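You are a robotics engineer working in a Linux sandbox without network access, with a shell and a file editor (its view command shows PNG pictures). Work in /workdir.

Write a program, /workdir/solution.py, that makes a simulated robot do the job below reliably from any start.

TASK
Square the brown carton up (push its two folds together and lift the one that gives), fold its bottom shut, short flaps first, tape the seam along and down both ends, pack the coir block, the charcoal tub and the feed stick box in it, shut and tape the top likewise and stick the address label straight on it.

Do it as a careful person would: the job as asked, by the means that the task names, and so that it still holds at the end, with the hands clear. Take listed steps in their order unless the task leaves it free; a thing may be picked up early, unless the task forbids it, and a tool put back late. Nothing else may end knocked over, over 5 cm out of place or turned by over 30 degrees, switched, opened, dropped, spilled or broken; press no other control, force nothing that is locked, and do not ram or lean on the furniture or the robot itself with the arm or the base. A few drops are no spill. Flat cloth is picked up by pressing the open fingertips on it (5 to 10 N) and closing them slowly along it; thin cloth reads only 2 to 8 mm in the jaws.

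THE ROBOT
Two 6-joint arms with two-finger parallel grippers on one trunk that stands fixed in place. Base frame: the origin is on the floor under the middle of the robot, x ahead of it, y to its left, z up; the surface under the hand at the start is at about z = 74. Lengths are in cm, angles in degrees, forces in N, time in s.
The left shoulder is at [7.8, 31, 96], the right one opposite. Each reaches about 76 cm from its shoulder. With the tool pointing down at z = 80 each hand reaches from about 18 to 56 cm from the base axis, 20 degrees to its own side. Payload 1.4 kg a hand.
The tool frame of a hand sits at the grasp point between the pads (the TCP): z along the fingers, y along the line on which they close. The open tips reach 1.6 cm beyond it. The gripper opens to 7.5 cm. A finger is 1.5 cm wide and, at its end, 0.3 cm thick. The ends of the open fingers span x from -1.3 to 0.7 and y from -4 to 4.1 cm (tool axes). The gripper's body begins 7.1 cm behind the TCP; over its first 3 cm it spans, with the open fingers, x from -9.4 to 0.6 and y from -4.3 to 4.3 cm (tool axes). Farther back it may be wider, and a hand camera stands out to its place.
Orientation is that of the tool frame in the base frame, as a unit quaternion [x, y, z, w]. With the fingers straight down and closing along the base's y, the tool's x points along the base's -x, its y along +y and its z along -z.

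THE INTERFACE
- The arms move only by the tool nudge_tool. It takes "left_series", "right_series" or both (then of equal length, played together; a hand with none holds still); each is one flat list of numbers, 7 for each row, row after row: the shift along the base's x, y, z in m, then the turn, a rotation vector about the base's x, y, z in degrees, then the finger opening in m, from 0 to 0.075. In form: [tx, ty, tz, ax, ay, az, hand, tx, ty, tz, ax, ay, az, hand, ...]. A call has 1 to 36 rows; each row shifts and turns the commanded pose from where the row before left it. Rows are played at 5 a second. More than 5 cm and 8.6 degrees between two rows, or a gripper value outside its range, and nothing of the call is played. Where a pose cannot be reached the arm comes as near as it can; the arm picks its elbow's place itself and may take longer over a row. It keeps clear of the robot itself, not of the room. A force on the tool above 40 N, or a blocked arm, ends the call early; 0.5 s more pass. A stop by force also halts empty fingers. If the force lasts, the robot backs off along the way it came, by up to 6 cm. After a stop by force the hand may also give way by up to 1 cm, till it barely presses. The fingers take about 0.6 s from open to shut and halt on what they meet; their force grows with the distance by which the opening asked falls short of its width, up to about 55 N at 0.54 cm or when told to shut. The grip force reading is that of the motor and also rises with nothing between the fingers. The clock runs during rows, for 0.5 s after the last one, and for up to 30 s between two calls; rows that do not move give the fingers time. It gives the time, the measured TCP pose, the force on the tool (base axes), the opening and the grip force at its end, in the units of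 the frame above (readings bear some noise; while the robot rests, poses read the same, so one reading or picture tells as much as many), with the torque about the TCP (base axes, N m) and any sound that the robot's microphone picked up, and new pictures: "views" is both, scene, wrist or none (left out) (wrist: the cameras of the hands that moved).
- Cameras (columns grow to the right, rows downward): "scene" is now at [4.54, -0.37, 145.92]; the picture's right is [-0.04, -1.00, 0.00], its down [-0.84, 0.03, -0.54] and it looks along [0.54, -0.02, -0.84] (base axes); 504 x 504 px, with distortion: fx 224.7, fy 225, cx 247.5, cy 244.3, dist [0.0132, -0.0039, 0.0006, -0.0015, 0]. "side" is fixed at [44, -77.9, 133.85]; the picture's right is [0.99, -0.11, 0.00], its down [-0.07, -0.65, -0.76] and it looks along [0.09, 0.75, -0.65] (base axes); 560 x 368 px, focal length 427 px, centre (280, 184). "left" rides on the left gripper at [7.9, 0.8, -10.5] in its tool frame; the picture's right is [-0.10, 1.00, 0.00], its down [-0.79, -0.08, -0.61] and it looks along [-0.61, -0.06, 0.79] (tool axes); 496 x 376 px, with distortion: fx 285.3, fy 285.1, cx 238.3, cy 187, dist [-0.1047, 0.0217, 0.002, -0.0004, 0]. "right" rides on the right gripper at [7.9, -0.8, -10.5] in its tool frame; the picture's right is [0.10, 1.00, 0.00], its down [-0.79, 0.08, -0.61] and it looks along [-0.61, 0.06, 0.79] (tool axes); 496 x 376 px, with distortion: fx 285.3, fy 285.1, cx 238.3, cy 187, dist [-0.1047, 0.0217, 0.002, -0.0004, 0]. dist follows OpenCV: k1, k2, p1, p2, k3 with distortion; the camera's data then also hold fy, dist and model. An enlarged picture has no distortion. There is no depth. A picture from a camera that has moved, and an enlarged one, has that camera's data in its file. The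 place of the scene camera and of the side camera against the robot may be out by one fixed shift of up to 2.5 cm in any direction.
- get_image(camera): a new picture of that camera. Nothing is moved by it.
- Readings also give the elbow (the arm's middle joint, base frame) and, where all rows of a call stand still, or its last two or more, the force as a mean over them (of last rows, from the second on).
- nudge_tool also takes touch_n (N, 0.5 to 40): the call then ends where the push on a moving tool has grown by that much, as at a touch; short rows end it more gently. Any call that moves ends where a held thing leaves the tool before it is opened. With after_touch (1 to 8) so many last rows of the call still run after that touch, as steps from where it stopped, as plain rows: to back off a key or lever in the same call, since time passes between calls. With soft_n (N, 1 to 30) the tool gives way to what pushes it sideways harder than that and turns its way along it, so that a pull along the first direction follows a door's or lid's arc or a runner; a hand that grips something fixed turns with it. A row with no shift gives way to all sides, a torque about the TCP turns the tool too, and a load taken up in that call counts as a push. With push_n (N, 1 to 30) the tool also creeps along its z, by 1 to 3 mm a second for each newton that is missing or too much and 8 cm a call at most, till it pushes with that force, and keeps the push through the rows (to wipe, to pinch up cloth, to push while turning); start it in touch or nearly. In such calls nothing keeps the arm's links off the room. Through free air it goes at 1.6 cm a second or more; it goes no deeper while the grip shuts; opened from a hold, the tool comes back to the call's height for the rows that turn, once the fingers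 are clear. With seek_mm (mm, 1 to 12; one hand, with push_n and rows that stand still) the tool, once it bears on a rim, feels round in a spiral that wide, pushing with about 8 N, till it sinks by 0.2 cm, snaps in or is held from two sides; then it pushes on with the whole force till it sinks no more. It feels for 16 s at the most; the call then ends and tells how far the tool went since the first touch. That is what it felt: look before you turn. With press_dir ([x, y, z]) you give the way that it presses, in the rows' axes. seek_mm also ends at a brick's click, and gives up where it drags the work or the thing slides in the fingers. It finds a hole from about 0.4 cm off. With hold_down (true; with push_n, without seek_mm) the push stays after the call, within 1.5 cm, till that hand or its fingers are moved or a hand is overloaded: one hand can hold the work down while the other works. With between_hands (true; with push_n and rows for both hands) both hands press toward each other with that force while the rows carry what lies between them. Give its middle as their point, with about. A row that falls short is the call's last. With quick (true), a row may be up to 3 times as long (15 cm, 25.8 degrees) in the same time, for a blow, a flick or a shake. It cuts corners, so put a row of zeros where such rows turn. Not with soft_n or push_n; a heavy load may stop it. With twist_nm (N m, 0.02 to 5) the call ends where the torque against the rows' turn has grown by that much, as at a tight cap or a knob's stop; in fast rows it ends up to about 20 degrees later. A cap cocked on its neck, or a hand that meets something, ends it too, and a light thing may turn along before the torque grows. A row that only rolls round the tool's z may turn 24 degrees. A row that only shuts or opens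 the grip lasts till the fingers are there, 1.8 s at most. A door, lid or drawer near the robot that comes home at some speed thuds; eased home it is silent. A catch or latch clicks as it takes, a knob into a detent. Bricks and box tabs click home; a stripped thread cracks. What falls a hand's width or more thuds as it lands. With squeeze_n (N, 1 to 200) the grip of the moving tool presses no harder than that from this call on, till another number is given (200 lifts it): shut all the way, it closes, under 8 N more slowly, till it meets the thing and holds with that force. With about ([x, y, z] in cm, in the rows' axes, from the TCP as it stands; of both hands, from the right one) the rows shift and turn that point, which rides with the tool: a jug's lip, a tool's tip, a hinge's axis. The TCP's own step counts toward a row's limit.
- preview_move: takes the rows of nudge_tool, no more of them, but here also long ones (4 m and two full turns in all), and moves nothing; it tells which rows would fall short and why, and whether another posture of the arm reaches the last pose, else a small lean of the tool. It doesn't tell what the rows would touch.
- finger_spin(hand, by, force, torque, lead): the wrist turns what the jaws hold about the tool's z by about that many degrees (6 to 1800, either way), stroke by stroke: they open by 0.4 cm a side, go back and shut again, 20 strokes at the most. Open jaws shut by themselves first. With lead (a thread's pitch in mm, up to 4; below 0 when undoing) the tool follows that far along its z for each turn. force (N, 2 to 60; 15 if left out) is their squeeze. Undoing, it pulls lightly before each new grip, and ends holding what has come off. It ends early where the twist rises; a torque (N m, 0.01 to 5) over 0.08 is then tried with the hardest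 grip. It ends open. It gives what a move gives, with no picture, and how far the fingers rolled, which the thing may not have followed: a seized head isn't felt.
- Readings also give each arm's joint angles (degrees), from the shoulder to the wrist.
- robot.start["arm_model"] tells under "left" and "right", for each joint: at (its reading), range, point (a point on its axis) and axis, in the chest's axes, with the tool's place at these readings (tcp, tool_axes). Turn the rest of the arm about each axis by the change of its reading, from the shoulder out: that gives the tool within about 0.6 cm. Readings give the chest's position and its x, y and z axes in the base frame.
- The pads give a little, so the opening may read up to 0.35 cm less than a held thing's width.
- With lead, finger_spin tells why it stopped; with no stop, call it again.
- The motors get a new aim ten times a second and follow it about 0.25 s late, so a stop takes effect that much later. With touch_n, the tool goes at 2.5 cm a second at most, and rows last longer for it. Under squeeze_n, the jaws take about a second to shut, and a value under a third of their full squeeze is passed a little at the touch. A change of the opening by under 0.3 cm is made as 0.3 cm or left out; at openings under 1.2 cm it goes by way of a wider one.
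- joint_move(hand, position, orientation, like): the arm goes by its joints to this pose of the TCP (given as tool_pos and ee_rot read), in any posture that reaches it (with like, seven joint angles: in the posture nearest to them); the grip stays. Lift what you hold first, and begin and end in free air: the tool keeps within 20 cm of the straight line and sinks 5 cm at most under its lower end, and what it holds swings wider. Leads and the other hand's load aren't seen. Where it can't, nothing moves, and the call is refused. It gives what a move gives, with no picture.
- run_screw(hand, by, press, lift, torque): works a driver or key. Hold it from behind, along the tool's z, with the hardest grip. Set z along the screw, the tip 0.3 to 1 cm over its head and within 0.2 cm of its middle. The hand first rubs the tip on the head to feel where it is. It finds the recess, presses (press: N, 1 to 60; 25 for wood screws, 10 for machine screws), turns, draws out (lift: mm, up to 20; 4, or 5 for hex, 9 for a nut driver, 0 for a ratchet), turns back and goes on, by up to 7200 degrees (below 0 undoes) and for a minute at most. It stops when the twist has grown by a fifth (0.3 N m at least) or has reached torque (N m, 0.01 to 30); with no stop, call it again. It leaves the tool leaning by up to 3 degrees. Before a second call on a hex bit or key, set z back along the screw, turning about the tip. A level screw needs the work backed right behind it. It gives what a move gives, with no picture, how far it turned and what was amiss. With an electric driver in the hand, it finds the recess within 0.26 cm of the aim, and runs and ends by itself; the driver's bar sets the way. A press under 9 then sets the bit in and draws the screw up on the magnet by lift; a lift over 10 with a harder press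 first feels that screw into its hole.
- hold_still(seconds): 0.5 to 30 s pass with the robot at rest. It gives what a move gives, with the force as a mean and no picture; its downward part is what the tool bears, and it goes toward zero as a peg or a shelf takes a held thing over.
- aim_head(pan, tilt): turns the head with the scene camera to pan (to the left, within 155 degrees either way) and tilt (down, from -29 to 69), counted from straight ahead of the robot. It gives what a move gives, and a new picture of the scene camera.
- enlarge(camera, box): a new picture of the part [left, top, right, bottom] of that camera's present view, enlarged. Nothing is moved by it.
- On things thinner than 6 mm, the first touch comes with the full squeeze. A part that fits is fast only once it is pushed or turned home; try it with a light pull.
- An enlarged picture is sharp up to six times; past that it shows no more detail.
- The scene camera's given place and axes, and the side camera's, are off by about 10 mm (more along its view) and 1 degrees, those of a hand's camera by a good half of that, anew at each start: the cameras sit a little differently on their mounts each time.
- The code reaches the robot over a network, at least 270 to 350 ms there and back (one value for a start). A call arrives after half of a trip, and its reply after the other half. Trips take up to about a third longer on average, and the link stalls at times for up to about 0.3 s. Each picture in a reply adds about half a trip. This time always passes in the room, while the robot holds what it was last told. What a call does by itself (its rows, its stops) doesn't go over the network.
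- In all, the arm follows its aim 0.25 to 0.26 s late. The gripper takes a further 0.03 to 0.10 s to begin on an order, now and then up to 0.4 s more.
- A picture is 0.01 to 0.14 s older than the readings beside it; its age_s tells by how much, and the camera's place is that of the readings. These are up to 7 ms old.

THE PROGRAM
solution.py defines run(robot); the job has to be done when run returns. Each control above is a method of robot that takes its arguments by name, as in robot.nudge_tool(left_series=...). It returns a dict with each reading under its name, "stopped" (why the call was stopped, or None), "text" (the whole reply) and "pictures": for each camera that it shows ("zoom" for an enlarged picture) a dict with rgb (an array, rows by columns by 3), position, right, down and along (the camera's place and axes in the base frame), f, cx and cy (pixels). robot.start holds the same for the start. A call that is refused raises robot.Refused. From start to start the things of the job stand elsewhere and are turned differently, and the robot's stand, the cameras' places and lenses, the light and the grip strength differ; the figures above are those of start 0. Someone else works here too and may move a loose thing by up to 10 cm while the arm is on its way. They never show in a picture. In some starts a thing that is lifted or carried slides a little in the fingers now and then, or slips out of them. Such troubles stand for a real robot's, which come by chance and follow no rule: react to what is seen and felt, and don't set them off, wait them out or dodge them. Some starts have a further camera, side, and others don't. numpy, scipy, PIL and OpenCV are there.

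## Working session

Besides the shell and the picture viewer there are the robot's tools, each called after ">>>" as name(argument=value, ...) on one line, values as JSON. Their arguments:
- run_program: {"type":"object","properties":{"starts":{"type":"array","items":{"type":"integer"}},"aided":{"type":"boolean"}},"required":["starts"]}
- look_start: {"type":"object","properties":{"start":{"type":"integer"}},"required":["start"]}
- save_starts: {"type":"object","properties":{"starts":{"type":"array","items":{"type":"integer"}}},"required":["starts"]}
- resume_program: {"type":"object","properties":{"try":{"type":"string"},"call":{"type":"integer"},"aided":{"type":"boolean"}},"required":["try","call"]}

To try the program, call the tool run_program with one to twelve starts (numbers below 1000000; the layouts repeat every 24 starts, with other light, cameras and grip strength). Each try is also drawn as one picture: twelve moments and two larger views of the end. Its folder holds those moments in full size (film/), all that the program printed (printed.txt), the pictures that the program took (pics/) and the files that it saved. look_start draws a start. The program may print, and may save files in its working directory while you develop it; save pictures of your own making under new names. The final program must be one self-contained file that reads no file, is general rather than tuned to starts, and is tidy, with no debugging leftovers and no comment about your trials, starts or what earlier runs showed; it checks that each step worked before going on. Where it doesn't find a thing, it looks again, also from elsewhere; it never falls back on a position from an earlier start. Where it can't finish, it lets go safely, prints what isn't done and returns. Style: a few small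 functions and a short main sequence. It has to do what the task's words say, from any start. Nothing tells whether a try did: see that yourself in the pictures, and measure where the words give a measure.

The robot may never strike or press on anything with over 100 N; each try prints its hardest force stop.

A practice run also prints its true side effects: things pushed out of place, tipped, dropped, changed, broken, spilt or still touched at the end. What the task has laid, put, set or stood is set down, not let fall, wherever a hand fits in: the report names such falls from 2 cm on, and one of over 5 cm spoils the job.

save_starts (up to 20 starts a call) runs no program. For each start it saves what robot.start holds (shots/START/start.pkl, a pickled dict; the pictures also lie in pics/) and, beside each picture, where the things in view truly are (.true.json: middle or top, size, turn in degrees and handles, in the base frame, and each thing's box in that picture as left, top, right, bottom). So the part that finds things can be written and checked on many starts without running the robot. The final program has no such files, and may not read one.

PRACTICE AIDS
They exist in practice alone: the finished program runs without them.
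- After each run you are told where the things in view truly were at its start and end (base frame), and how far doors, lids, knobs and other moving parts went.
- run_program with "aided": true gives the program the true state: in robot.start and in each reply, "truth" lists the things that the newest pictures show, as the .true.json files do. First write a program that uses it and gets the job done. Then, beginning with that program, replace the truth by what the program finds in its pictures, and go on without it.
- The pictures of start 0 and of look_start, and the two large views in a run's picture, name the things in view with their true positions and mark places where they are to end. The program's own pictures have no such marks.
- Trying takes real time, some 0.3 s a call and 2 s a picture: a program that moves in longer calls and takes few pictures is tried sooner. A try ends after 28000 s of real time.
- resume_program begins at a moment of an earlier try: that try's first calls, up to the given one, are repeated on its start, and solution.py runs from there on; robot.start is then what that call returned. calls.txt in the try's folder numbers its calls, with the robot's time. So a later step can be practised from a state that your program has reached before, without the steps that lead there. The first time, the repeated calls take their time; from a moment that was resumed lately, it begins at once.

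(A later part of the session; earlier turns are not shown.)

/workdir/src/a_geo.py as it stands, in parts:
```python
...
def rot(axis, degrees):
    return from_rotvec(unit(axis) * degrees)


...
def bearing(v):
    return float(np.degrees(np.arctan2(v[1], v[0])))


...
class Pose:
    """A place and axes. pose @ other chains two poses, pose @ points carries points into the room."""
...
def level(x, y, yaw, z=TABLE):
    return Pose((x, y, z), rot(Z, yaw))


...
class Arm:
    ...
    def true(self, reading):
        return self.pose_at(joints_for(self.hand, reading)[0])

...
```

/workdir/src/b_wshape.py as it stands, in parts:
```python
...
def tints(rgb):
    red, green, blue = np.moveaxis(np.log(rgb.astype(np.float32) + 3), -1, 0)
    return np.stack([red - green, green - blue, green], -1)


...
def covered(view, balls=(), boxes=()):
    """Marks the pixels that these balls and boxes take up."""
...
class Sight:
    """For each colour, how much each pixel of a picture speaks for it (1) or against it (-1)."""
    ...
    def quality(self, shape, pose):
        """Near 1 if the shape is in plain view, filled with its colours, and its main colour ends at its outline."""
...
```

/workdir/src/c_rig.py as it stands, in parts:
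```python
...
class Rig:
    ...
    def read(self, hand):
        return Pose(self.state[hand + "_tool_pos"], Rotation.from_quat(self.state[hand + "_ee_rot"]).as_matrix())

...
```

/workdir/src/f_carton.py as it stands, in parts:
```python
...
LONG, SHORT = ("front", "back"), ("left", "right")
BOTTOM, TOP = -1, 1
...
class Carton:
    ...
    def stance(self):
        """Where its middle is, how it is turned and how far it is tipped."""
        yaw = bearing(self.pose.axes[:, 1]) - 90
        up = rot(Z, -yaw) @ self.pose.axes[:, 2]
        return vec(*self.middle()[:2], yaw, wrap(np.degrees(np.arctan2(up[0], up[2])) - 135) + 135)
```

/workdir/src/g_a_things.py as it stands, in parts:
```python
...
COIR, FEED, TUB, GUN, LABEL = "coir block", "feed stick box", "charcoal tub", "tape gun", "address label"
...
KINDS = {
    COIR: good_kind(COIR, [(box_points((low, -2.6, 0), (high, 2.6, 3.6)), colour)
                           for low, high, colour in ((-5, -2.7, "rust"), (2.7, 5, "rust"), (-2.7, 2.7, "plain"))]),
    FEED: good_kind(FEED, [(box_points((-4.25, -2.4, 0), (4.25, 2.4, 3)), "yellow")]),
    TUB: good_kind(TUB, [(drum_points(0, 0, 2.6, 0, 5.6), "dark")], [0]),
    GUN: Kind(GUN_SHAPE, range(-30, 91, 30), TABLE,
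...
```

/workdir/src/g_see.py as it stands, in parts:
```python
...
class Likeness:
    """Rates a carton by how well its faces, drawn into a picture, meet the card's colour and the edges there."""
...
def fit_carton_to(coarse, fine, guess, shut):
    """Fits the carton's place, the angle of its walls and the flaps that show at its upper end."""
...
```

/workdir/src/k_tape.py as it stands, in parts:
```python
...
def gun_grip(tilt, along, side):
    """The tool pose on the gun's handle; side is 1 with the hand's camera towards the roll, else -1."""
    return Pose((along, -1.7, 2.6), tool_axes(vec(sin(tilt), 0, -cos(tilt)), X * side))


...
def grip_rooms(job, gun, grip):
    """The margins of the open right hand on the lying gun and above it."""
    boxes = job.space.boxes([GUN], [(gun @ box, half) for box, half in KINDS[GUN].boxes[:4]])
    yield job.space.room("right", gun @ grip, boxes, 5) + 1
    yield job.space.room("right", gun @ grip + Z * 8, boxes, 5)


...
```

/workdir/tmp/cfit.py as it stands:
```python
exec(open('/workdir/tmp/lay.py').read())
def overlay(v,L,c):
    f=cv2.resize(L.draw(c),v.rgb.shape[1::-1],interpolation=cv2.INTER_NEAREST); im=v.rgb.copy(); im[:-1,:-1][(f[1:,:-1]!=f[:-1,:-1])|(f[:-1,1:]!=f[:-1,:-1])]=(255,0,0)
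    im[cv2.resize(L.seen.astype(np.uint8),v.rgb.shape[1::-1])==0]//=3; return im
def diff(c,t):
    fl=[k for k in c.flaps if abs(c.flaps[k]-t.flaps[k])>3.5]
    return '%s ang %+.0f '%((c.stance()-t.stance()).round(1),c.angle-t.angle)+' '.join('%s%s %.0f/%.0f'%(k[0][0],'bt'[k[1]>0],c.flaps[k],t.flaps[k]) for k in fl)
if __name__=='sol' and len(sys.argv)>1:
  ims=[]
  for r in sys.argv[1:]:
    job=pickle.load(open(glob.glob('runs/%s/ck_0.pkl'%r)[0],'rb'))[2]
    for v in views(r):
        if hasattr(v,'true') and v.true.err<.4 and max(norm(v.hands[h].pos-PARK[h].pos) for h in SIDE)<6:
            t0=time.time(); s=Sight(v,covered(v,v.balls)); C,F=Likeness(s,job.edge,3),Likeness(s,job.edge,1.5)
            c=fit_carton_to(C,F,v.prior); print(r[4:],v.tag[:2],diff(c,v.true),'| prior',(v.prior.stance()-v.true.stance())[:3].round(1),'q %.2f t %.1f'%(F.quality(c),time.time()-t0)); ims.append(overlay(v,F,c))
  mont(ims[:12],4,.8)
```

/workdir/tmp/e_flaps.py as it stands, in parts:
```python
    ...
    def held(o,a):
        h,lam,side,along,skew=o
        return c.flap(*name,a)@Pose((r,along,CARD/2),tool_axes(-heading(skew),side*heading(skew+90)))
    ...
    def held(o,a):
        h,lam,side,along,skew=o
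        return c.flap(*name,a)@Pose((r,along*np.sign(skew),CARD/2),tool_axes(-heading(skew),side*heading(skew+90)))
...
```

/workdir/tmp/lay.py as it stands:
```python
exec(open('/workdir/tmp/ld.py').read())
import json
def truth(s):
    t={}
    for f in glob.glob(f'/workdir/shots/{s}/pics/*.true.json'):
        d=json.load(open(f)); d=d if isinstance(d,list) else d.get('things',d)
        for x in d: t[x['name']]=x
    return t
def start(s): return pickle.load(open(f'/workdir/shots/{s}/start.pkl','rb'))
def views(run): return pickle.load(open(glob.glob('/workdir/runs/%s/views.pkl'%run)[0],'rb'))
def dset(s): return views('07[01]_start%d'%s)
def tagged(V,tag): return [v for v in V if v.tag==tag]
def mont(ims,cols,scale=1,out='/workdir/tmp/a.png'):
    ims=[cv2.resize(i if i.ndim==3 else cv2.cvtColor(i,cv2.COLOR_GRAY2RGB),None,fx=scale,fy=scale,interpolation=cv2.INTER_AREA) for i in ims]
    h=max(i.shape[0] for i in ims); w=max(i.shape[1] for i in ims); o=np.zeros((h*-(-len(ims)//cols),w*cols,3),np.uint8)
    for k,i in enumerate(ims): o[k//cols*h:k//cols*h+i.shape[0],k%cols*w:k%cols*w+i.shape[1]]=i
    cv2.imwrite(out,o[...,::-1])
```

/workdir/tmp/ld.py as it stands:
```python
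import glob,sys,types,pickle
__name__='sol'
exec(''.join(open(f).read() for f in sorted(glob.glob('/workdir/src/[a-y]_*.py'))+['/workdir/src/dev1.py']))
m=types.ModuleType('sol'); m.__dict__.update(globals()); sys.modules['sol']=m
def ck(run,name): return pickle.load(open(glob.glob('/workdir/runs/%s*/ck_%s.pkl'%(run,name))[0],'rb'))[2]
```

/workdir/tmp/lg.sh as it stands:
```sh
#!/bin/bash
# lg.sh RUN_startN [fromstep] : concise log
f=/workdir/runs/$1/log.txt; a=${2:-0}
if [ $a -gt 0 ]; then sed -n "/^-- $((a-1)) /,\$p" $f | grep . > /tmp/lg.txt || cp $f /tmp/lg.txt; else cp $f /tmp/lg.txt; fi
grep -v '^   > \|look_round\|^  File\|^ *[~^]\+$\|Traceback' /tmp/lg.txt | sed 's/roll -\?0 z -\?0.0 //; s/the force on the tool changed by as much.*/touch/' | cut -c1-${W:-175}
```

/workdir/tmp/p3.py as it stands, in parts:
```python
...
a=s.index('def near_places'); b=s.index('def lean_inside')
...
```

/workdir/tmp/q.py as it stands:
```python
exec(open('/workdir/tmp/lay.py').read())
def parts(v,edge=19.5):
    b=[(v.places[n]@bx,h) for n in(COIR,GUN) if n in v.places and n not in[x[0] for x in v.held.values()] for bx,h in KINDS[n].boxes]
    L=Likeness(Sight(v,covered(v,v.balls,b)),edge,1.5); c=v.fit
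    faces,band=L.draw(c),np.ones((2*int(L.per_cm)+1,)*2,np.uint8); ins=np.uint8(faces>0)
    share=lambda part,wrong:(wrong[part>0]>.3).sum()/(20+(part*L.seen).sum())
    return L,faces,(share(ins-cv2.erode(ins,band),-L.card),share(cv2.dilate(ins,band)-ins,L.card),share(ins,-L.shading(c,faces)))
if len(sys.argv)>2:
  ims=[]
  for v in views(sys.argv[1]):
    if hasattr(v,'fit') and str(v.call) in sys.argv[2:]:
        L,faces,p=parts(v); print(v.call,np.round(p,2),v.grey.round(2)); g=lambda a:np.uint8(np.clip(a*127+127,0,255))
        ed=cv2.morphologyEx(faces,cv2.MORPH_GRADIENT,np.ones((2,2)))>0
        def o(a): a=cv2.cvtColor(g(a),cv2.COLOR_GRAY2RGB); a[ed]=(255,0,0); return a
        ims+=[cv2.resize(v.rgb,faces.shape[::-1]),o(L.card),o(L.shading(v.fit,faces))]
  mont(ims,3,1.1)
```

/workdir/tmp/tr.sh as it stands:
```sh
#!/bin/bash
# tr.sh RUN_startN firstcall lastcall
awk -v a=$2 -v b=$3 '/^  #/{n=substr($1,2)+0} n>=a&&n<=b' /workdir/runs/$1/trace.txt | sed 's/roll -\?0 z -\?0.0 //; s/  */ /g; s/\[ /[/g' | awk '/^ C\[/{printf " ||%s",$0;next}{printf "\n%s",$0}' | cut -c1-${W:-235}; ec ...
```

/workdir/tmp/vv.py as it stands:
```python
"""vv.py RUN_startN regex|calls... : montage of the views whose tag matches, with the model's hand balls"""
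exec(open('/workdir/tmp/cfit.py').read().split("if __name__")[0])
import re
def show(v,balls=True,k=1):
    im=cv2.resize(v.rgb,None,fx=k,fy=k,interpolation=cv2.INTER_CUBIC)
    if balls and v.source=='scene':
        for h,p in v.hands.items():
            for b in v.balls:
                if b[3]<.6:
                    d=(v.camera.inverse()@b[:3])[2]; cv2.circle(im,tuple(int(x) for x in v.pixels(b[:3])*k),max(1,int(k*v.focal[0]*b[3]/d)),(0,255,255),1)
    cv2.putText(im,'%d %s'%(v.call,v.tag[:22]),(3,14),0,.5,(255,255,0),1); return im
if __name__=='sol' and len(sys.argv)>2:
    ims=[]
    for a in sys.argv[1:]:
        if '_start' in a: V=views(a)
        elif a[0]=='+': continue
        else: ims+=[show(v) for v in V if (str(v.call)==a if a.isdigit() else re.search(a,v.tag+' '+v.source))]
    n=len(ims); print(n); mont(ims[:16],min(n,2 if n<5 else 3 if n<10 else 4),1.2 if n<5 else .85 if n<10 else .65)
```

```bash
cd /workdir && cat > tmp/q4.py <<'E'
import sys; A=sys.argv[1:]; sys.argv=sys.argv[:1]
exec(open('/workdir/tmp/q.py').read())
thr=float(A[0])
for r in A[1:]:
    E=[]
    for v in views(r):
        if hasattr(v,'fit') and getattr(v,'true',None) is not None and v.true.err<1 and v.call>140:
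            b=[(v.places[n]@bx,h) for n in(COIR,GUN) if n in v.places and n not in[x[0] for x in v.held.values()] for bx,h in KINDS[n].boxes]
            S=Sight(v,covered(v,v.balls,b)); Ls=[Likeness(S,19.5,k) for k in(3,1.5)]
            for L,k in zip(Ls,(3,1.5)):
                br=cv2.resize(np.float32(tints(v.rgb)[...,2]),None,fx=1/k,fy=1/k,interpolation=cv2.INTER_AREA)
                L.lit=((br-v.grey[2]+thr)/.2).clip(-1,1)*(L.card>.3)
            end={90:BOTTOM,270:TOP}.get(90*round(v.prior.stance()[3]/90)); sh={e for e in(BOTTOM,TOP) if min(v.prior.flaps[w,e] for w in LONG)>85}
            c=fit_carton_to(*Ls,v.prior,sh); t=v.true
            fl=[abs(c.flaps[k]-t.flaps[k]) for k in c.flaps if k in t.obs and k[1]==end and k[1] not in sh and c.flaps[k]!=v.prior.flaps[k]] or [0]
            E.append((Ls[1].quality(c),*(c.stance()-t.stance())[:3],max(fl)))
    E=np.array(E); print(thr,r,len(E),'q',np.percentile(E[:,0],[0,20,50]).round(2),'sd',E[:,1:4].std(0).round(2),'flap',np.percentile(E[:,4],[50,90,100]).round(0),flush=True)
E
for t in 0.5 0.42; do OMP_NUM_THREADS=1 python tmp/q4.py $t 082_start6 082_start1 082_start3 082_start7 082_start2 > tmp/q4_$t.txt 2>&1 & done; sleep 1; tmp/lg.sh 082_start7 14 | cut -c1-200 | head -24; python tmp/vv.py 082_start7 '^15 conf' | tail -1
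```

```text
-- 13 tape the top done, call 525, t 1708, real 3101
    locate:1090  tape g P(40.1,-65.5,74.0;38) err [-0.3  0.2] 0
    confirm:1124  tape g P(40.3,-65.5,74.0;38) err [-0.1  0.2] 0
    confirm:1124  tape g P(40.4,-65.4,74.0;38) err [-0.   0.3] 0
    locate:1090  tape g P(48.9,-60.8,74.0;-2) err [-0.3  0.3] 0
-- 14 put the tape gun back done, call 538, t 1748, real 3163
    locate:1090  addres P(62.3,-5.1,81.5;6) err [0.1 0. ] 0
    again P(62.3,-5.1,81.5;6) None
Trouble: the address label was not under the hand.
    saw C[ 47.6 -25.7  28.  270. ] ang 91 bb=90 fb=90 lb=90 rb=90 bt=90 ft=90 lt=90 rt=90 q0.91  err [-0.1  0.  -0.5  0. ] ang +1 
    locate:1090  addres P(62.4,-5.1,81.5;6) err [0.2 0. ] 0
    again P(62.4,-5.1,81.5;6) None
Trouble: the address label was not under the hand.
    saw C[ 47.5 -25.7  28.8 270. ] ang 90 bb=90 fb=90 lb=90 rb=90 bt=90 ft=90 lt=90 rt=90 q0.91  err [-0.2  0.   0.3  0. ] ang -0 
    locate:1090  addres P(62.3,-5.0,81.5;7) err [0.1 0.1] 1
    again P(62.3,-5.0,81.5;7) None
Trouble: the address label was not under the hand.
    saw C[ 47.5 -25.7  28.3 270. ] ang 90 bb=90 fb=90 lb=90 rb=90 bt=90 ft=90 lt=90 rt=90 q0.92  err [-0.1  0.  -0.1  0. ] ang +0 
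    locate:1090  addres P(62.3,-5.0,81.5;6) err [0.1 0.1] -0
    again P(62.3,-5.0,81.5;6) None
Trouble: the address label was not under the hand.
    saw C[ 47.5 -25.7  28.7 270. ] ang 90 bb=90 fb=90 lb=90 rb=90 bt=90 ft=90 lt=90 rt=90 q0.92  err [-0.1  0.1  0.2  0. ] ang +0 
    locate:1090  addres P(62.3,-5.0,81.5;6) err [0.1 0.1] -0
    again P(62.3,-5.0,81.5;6) None
6
```

View /workdir/tmp/a.png

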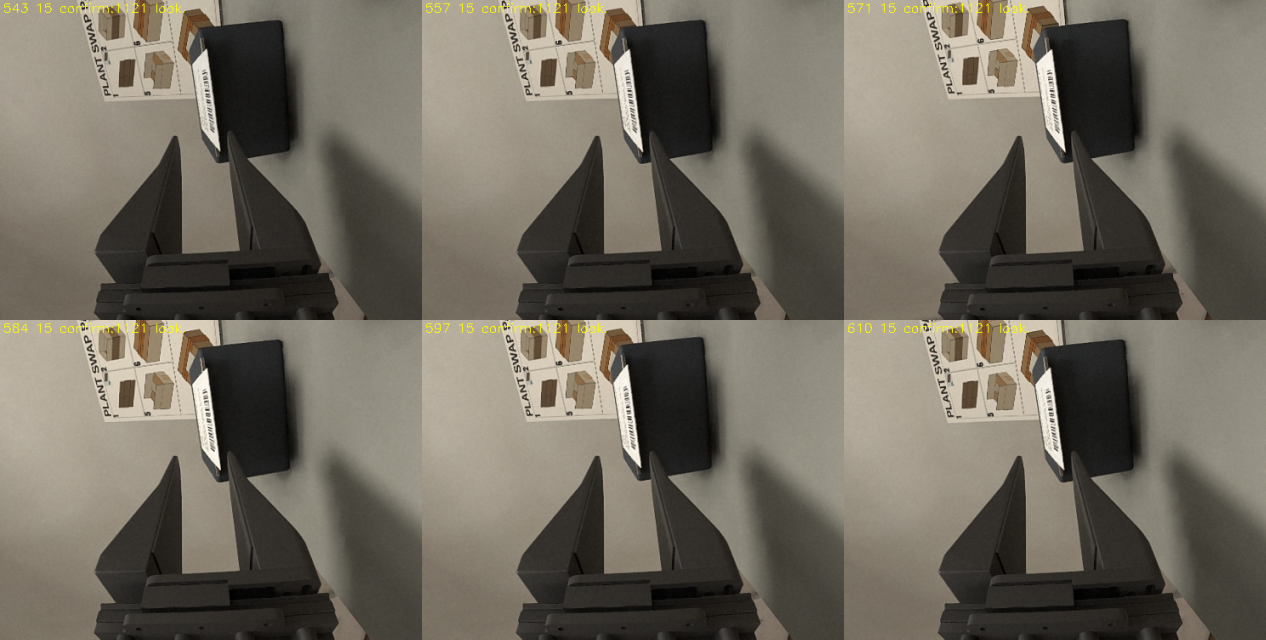

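```bash
cd /workdir && grep -H -B4 "left the tool" runs/*/trace.txt | grep -v "overbend" | grep "#\|!!" | sed 's/runs\///; s/\/trace.txt//; s/lag\[[^]]*\]//; s/  */ /g' | cut -c1-170 | awk '/!!/{print b1; print b2; print; print ""} {b1=b2; b2=$0}' | head -60; cat tmp/q4_*.txt
```

```text
073_start1- #46 t150 take_gun:1717 R tip[ 38.9 -51.9 78.4] F[ 1. -2. -4.] w2.18
073_start1- #47 t154 leave_gun:1722 trav. R tip[ 36.1 -64.9 79.3] F[-1. 2. 1.] w0.00
073_start1: !! #47 leave_gun:1722 trav. ['stopped in row 14 (right hand): the held thing left the tool; the commanded pose is now the measured one']

073_start1- #122 t372 stand_up:1489 L tip[ 47.2 -16.9 99.4] F[ 4. -3. 3.] w3.23
073_start1- #123 t375 see_carton:1231 park. L tip[ 50.7 9.3 101.6] F[-2. 2. 0.] w2.83
073_start1: !! #123 see_carton:1231 park. ['stopped in row 10 (left hand): the held thing left the tool; the commanded pose is now the measured one']

073_start3- #255 t844 take_good:1921 set_. R tip[36.3 15. 75.9] F[-1. -2. 1.] w5.18
073_start3- #256 t846 take_good:1925 R tip[36.4 15.1 81.8] F[4. 3. 0.] w3.71
073_start3: !! #256 take_good:1925 ['stopped in row 4 (right hand): the held thing left the tool; the commanded pose is now the measured one']

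073_start3- #272 t898 take_good:1921 set_. L tip[48.5 12.9 75.2] F[-0. 1. 1.] w5.28
073_start3- #273 t900 take_good:1925 L tip[48.6 12.9 79.1] F[ 3. -1. -1.] w3.39
073_start3: !! #273 take_good:1925 ['stopped in row 3 (left hand): the held thing left the tool; the commanded pose is now the measured one']

074_start13- #47 t147 pick_up:1134 move. R tip[ 35.3 -54.3 79.7] F[-0. -1. -5.] w2.17
074_start13- #48 t151 leave_gun:1810 trav. R tip[ 36.1 -67. 79.2] F[1. 0. 1.] w0.00
074_start13: !! #48 leave_gun:1810 trav. ['stopped in row 14 (right hand): the held thing left the tool; the commanded pose is now the measured one']

074_start15- #508 t1582 pick_up:1134 move. R tip[ 34. -68.6 79.2] F[ 0. -1. -5.] w2.20
074_start15- #509 t1584 tape_seam:1958 trav. R tip[ 41.5 -66. 81.6] F[ 0. -2. 0.] w0.00
074_start15: !! #509 tape_seam:1958 trav. ['stopped in row 7 (right hand): the held thing left the tool; the commanded pose is now the measured one']

082_start0- #358 t1134 pick_up:1136 set_. R tip[44.2 5. 76.8] F[-4. -3. 0.] w5.19
082_start0- #359 t1136 pick_up:1139 move. R tip[44. 5.1 81.7] F[ 8. 4. -1.] w3.72
082_start0: !! #359 pick_up:1139 move. ['stopped in row 5 (right hand): the held thing left the tool; the commanded pose is now the measured one']

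082_start0: !! #359 pick_up:1139 move. ['stopped in row 5 (right hand): the held thing left the tool; the commanded pose is now the measured one']
082_start0- #420 t1322 pack:2190 trav. R tip[45.6 1.8 90.4] F[ 1. 1. -1.] w3.04
082_start0: !! #420 pack:2190 trav. ['stopped in row 6 (right hand): the held thing left the tool; the commanded pose is now the measured one']

082_start3- #450 t1477 pick_up:1139 move. R tip[ 35.8 -67. 79.2] F[ 0. -1. -6.] w2.17 | tape in hand [-0.3 0.3 2.3]
082_start3- #451 t1480 tape_seam:2012 trav. R tip[ 49. -60.6 84.3] F[-1. 1. 1.] w0.00
082_start3: !! #451 tape_seam:2012 trav. ['stopped in row 10 (right hand): the held thing left the tool; the commanded pose is now the measured one']

0.5 082_start6 8 q [0.71 0.77 0.78] sd [0.07 0.06 0.21] flap [2. 2. 2.]
```

```bash
cd /workdir && cat > tmp/g1.py <<'E'
exec(open('/workdir/tmp/lay.py').read())
job=ck('082_start3',12); print(job.edge,job.homes[GUN].pos,job.places[GUN].pos,bearing(job.places[GUN].axes[:,0]))
S=job.space
def best(p,grips): return max((min(grip_rooms(job,p,gun_grip(*g))),g) for g in grips)
old=[(t,a,-1) for a in(-5,-6.5) for t in range(10,51,10)]
new=[(t,a,s) for a in(-4.8,-6.5,-8.5,-11) for t in range(-10,61,10) for s in(1,-1)]
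for yaw in(0,30,60,90):
  for x,y in((38,-66),(47,-61),(47,-68),(53,-56),(53,-64)):
    p=level(x,y,yaw); a,b=best(p,old),best(p,new); print(yaw,x,y,'old %.1f'%a[0],a[1],'new %.1f'%b[0],b[1])
E
python tmp/g1.py; grep -A8 "left the tool" runs/082_start3/log.txt | tail -12 | cut -c1-200
```

```text
29.75 [ 52.55 -37.    74.  ] [ 38.54 -63.31  74.  ] 36.625766871165645
0 38 -66 old 2.1 (50, -5, -1) new 2.1 (50, -4.8, -1)
0 47 -61 old 2.1 (50, -5, -1) new 2.1 (50, -4.8, -1)
0 47 -68 old 2.1 (50, -5, -1) new 2.1 (50, -4.8, -1)
0 53 -56 old 2.1 (50, -5, -1) new 2.1 (50, -4.8, -1)
0 53 -64 old 2.1 (50, -5, -1) new 2.1 (50, -4.8, -1)
30 38 -66 old 2.0 (40, -5, -1) new 2.1 (30, -4.8, 1)
30 47 -61 old 2.1 (50, -5, -1) new 2.1 (50, -4.8, -1)
30 47 -68 old -1.7 (50, -5, -1) new -1.6 (30, -4.8, 1)
30 53 -56 old 2.1 (50, -5, -1) new 2.1 (50, -4.8, -1)
30 53 -64 old -0.9 (50, -5, -1) new -0.3 (60, -4.8, -1)
60 38 -66 old 0.6 (10, -5, -1) new 0.8 (0, -8.5, -1)
60 47 -61 old -1.2 (10, -5, -1) new -0.1 (-10, -6.5, -1)
60 47 -68 old -5.1 (10, -5, -1) new -3.2 (-10, -4.8, -1)
60 53 -56 old -2.4 (10, -5, -1) new -2.0 (-10, -8.5, -1)
60 53 -64 old -6.2 (10, -5, -1) new -5.2 (-10, -4.8, -1)
90 38 -66 old -4.8 (10, -5, -1) new -0.6 (-10, -4.8, 1)
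90 47 -61 old -2.6 (10, -5, -1) new -1.6 (-10, -4.8, -1)
90 47 -68 old -6.4 (10, -5, -1) new -2.8 (-10, -4.8, -1)
90 53 -56 old -4.1 (10, -5, -1) new -0.6 (-10, -4.8, -1)
90 53 -64 old -7.7 (10, -5, -1) new -3.6 (-10, -4.8, -1)
  !! #451 tape_seam:2012 trav. ['stopped in row 10 (right hand): the held thing left the tool; the commanded pose is now the measured one']
Trouble: a move was stopped in row 10 (right hand): the held thing left the tool.
    saw C[ 43.4 -20.   28.8 270. ] roll 0 z -0.0 ang 87 bb=90 fb=90 lb=90 rb=90 bt=47 ft=47 lt=90 rt=84 q0.86  err [0.  0.1 0.5 0. ] ang -0 rt 84/89
    locate:1090  tape g P(47.4,-61.5,74.0;61) err [ 0.3 -0.3] 1
    locate:1090  tape g P(47.5,-61.4,74.0;61) err [ 0.4 -0.2] 1
   no move the tape gun 0 0 [ 0.33 -1.78  1.3   3.37]
   no move the tape gun 1 0 [ 0.33 -1.78  1.3   2.56]
Trouble: found no way to move the tape gun.
    saw C[ 43.4 -20.   29.  270. ] roll 0 z -0.0 ang 88 bb=90 fb=90 lb=90 rb=90 bt=46 ft=47 lt=90 rt=84 q0.86  err [-0.   0.1  0.7  0. ] ang +1 rt 84/89
    locate:1090  tape g P(47.5,-61.4,74.0;61) err [ 0.4 -0.2] 1
```

```bash
cd /workdir && cat > tmp/g1.py <<'E'
exec(open('/workdir/tmp/lay.py').read())
job=ck('082_start3',12)
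def gg(t,a,s,l): g=gun_grip(t,a,s); return Pose(g.pos,rot(X,l)@g.axes)
def best(p,grips): return max((min(grip_rooms(job,p,gg(*g))),g) for g in grips)
A=[(t,-5,-1,l) for t in range(10,51,10) for l in(0,-15,15,-30,30)]
B=[(t,-5,s,l) for t in range(-10,51,10) for l in(0,-15,15,-30,30) for s in(1,-1)]
for yaw in(-30,30,60,90,120):
  for x,y in((38,-66),(47,-61),(47,-68),(53,-56),(53,-64)):
    p=level(x,y,yaw); a,b=best(p,A),best(p,B); print(yaw,x,y,'A %.1f'%a[0],a[1],'B %.1f'%b[0],b[1])
E
python tmp/g1.py; cat tmp/q4_*.txt; W=200 tmp/tr.sh 082_start3 448 453
```

```text
-30 38 -66 A 2.1 (50, -5, -1, 0) B 2.1 (50, -5, -1, 0)
-30 47 -61 A 2.1 (50, -5, -1, 0) B 2.1 (50, -5, -1, 0)
-30 47 -68 A 2.1 (50, -5, -1, 0) B 2.1 (50, -5, -1, 0)
-30 53 -56 A 2.1 (50, -5, -1, 0) B 2.1 (50, -5, -1, 0)
-30 53 -64 A 2.1 (50, -5, -1, 0) B 2.1 (50, -5, -1, 0)
30 38 -66 A 2.0 (40, -5, -1, 0) B 2.1 (30, -5, 1, 0)
30 47 -61 A 2.1 (50, -5, -1, 0) B 2.1 (50, -5, -1, 0)
30 47 -68 A 1.5 (50, -5, -1, -15) B 1.5 (50, -5, -1, -15)
30 53 -56 A 2.1 (50, -5, -1, 0) B 2.1 (50, -5, -1, 0)
30 53 -64 A 1.5 (50, -5, -1, -15) B 1.5 (50, -5, -1, -15)
60 38 -66 A 0.6 (10, -5, -1, 0) B 1.4 (0, -5, 1, -15)
60 47 -61 A 1.0 (20, -5, -1, -15) B 1.4 (0, -5, 1, -15)
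60 47 -68 A 0.8 (20, -5, -1, -30) B 0.9 (0, -5, 1, -30)
60 53 -56 A 1.3 (30, -5, -1, -15) B 1.4 (0, -5, 1, -15)
60 53 -64 A 0.9 (30, -5, -1, -30) B 0.9 (0, -5, 1, -30)
90 38 -66 A -3.7 (10, -5, -1, 15) B 1.3 (-10, -5, 1, -15)
90 47 -61 A -2.6 (10, -5, -1, 0) B 1.0 (-10, -5, 1, -15)
90 47 -68 A -4.4 (10, -5, -1, -15) B 0.2 (-10, -5, 1, -30)
90 53 -56 A -1.5 (10, -5, -1, -15) B 0.9 (0, -5, 1, -30)
90 53 -64 A -3.1 (10, -5, -1, -30) B -0.3 (-10, -5, 1, -30)
120 38 -66 A -6.6 (20, -5, -1, 30) B 0.5 (-10, -5, 1, -30)
120 47 -61 A -6.8 (10, -5, -1, 15) B -0.1 (-10, -5, 1, -30)
120 47 -68 A -8.3 (10, -5, -1, 15) B -4.5 (-10, -5, 1, -30)
120 53 -56 A -6.7 (10, -5, -1, 0) B -0.5 (-10, -5, 1, -30)
120 53 -64 A -8.4 (10, -5, -1, 0) B -5.0 (-10, -5, 1, -30)
0.42 082_start6 8 q [0.76 0.81 0.83] sd [0.07 0.06 0.16] flap [2. 2. 2.]
0.5 082_start6 8 q [0.71 0.77 0.78] sd [0.07 0.06 0.21] flap [2. 2. 2.]

 #449 t1475 pick_up:1136 set_. R tip[36.3 -66.7 75.3] lag[0. 0.4 0.3] F[1. -3. 5.] w2.17 || C[43.4 -20. 28.3 270.1] roll -0 z -0.1 ang 87 bb=90
 #450 t1477 pick_up:1139 move. R tip[35.8 -67. 79.2] lag[-0.5 0.2 -0.9] F[0. -1. -6.] w2.17 | tape in hand [-0.3 0.3 2.3]
 #451 t1480 tape_seam:2012 trav. R tip[49. -60.6 84.3] lag[0. 0. 0.] F[-1. 1. 1.] w0.00 || C[43.4 -20.1 28.3 270. ] ang 87 bb=90 fb=90 bt=49 ft=49 | tape in hand [-5. 4.3 -3.7]
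 !! #451 tape_seam:2012 trav. ['stopped in row 10 (right hand): the held thing left the tool; the commanded pose is now the measured one']
Trouble: a move was stopped in row 10 (right hand): the held thing left the tool.
 #452 t1482 back_off:2311 let_. L tip[23.7 41.4 97.1] lag[-0. -0. -0.] F[0. 0. -0.] w1.50 || C[43.4 -20.1 28.3 270. ] ang 87 bb=90 fb=90 bt=49 ft=49 | tape in hand [-5. 4.3 -3.7]
 #453 t1483 withdraw:867 move. L tip[23.8 41.4 100. ] lag[0. -0. -0.1] F[-3. -0. -2.] w1.50 || C[43.4 -20.1 28.3 270. ] ang 87 bb=90 fb=90 bt=49 ft=49 | tape in hand [-5. 4.3 -3.7]
```

```bash
cd /workdir && cat tmp/sub.py && sed -n 75,120p src/b_wshape.py | tail -32 && cat tmp/dry.py | cut -c1-200 | head -60
```

```text
def sub(f,a,b):
    f='/workdir/src/'+f if '/' not in f else f
    s=open(f).read(); assert s.count(a)==1,(f,a,s.count(a)); open(f,'w').write(s.replace(a,b))
        place, size = np.array(place, float), np.ptp(np.vstack([points for points, _ in shape]), axis=0).max()
        best = self.score(shape, level(*place))
        while step > 0.03:
            trials = [place + step * vec(x, y, 150 * turn / size, 0) for x, y, turn in (*np.eye(3), *-np.eye(3))]
            scores = [self.score(shape, level(*trial)) for trial in trials]
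            if max(scores) > best:
                place, best = trials[np.argmax(scores)], max(scores)
            else:
                step /= 2
        return level(*place)

    def find(self, shape, yaws, allowed, z=TABLE, least=0.35):
        """The shape's best fit among the patches of its main colour, or None."""
        main = np.vstack([points for points, colour in shape if colour == shape[0][1]])
        middle, size = (main.min(0) + main.max(0)) / 2, np.ptp(main, axis=0).max()
        pixels = np.argwhere(self.evidence[shape[0][1]][::3, ::3] > 0.3)[:, ::-1] * 3.0
        if not len(pixels):
            return None
        points = self.view.on_plane(pixels, Z * (z + middle[2]))[self.view.rays(pixels)[:, 2] < -0.15, :2]
        cells, counts = np.unique(np.round(points / (size / 4)), axis=0, return_counts=True)
        cells = np.unique(np.vstack([cells[counts > 3] + step for step in product((-1, 0, 1), repeat=2)]), axis=0)
        spots = [vec(*cell * size / 4, z) for cell in cells]
        places = [vec(*(spot - rot(Z, yaw) @ middle)[:2], yaw, z) for spot in spots if allowed(spot) for yaw in yaws]
        places.sort(key=lambda place: -self.quality(shape, level(*place)))
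        poses = []
        while places and len(poses) < 8:
            poses.append(self.refine(shape, places[0], size / 10))
            places = [place for place in places[1:] if norm(place[:2] - poses[-1].pos[:2]) > size / 2
                      or abs(wrap(place[2] - bearing(poses[-1].axes[:, 0]))) > 40 and len(poses) < 2]
        poses = [pose for pose in poses if allowed(pose @ middle) and self.quality(shape, pose) > least
                 and (len(yaws) == 1 or abs(wrap(bearing(pose.axes[:, 0]) - np.array(yaws))).min() < 30)]
        return max(poses, key=lambda pose: self.quality(shape, pose), default=None)
"""dry.py START [+v]: dry run of solution.py on a kinematic mock (no contacts; perception = expectation)"""
import sys,os,pickle,copy,glob,json,numpy as np
S=int(sys.argv[1]); os.makedirs('/tmp/dry/%d'%S,exist_ok=True); os.chdir('/tmp/dry/%d'%S)
g={'__name__':'sol'}; exec(compile(open('/workdir/solution.py').read(),'solution.py','exec'),g); globals().update({k:v for k,v in g.items() if k[0]!='_'})
g['DRY']=True; g['_ONCE']=True
for x in sys.argv[2:]:
    if x[0]!='+':
        a,b=map(int,x.split('-')); g['_FIRST'],g['_LAST']=a,b
        if a: g['_RESUME']='ck_%d.pkl'%(a-1)
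def _rp(s):
    L=sys._getframe(1).f_locals
    return vec(0,3*(L.get('height',-9)>0),-3*(L.get('along',0)>11.5))
Strip.roller=_rp; Strip.centre=lambda s:0
LAY=pickle.load(open('/workdir/tmp/layouts.pkl','rb'))[S]
def get_to_know(job):
    job.rig.move(PARK,speed=4); job.edge=LAY['edge']; job.expect(Carton(level(*LAY['flat'])))
    job.space.things['poster']=[(level(*LAY['poster'])@Pose(axes=rot(Y,15))@Pose((10,0,12)),vec(10,30,18))]
    for n in KINDS: job.put(n,level(*LAY[n],KINDS[n].z))
    if '+cal' in sys.argv:
      for h in SIDE:
        P=looking_poses(job.space,h,job.carton.pose@FLAT_MIDDLE,7); log('poses',len(P))
        for p in P: job.space.travel(h,p)
        job.park(h)
    job.homes=dict(job.places)
def see_carton(job,shut=None):
    if shut is None: job.park()
def touch(rig,hand,d,dist): rig.move({hand:rig.aim(hand)+d*(dist-1.5)}); return rig.pose(hand)
_sg=Rig.set_grip
def set_grip(rig,hand,w,**k):
    f=sys._getframe(1); r=_sg(rig,hand,w,**k)
    if w==0 and f.f_code.co_name=='pick_up': r=rig.robot.fix[hand]=rig.state[hand+'_gripper_width']=f.f_locals['thickness']
    elif w==0 and f.f_code.co_name=='pinch': r=.26
    elif w>0: rig.robot.fix[hand]=0
    return r
Rig.touch=touch; Rig.set_grip=set_grip
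g.update(get_to_know=get_to_know,see_carton=see_carton,confirm_carton=lambda job:0,see_flat=lambda job:0,confirm_flat=lambda job:0,
  locate=lambda *a,**k:0,confirm=lambda *a:Pose())
if 'dry_hooks' in g: g['dry_hooks'](g)
class Refused(Exception): pass
class Mock:
    Refused=Refused
    def __init__(s):
        g['_reg']()
        if g['_RESUME']: n,s.s0,job=pickle.load(open(g['_RESUME'],'rb')); st=job.rig.state
        else: st=s.s0=pickle.load(open('/workdir/shots/%s/start.pkl'%S,'rb'))
        st=dict(st,truth=[]); s.start=dict(st); s.st=dict(st); s.fix={h:0 for h in SIDE}
        s.p={h:(job.rig.sent[h] if g['_RESUME'] else Pose(st[h+'_tool_pos'],Rotation.from_quat(st[h+'_ee_rot']).as_matrix())) for h in SIDE}
    def out(s,**k):
        for h,p in s.p.items(): s.st[h+'_tool_pos']=list(p.pos); s.st[h+'_ee_rot']=list(Rotation.from_matrix(p.axes).as_quat())
        s.st.update(stopped=None,text=' rip'); return dict(s.st,**k)
    def nudge_tool(s,**k):
        text=''
        for h in SIDE:
            if h+'_series' in k:
                R=np.reshape(k[h+'_series'],(-1,7)); assert 1<=len(R)<=36
                for r in R:
                    assert norm(r[:3])<=.05 and norm(r[3:6])<=8.6,('row too long',r)
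                    s.p[h]=Pose(s.p[h].pos+r[:3]*100,from_rotvec(r[3:6])@s.p[h].axes); q,m=joints_for(h,s.p[h])
                    if m<-2.5 and not text: text='!'; log('   DRY: limit',caller(('move','_play','feel','_dbg','call','travel','nudge_tool','clamp','roll_along')),h,q.round(0),round(m))
                s.st[h+'_gripper_width']=R[-1,6]*100 or s.fix[h]; s.st['t']+=len(R)*.2/(1+('left_series' in k and 'right_series' in k))
```

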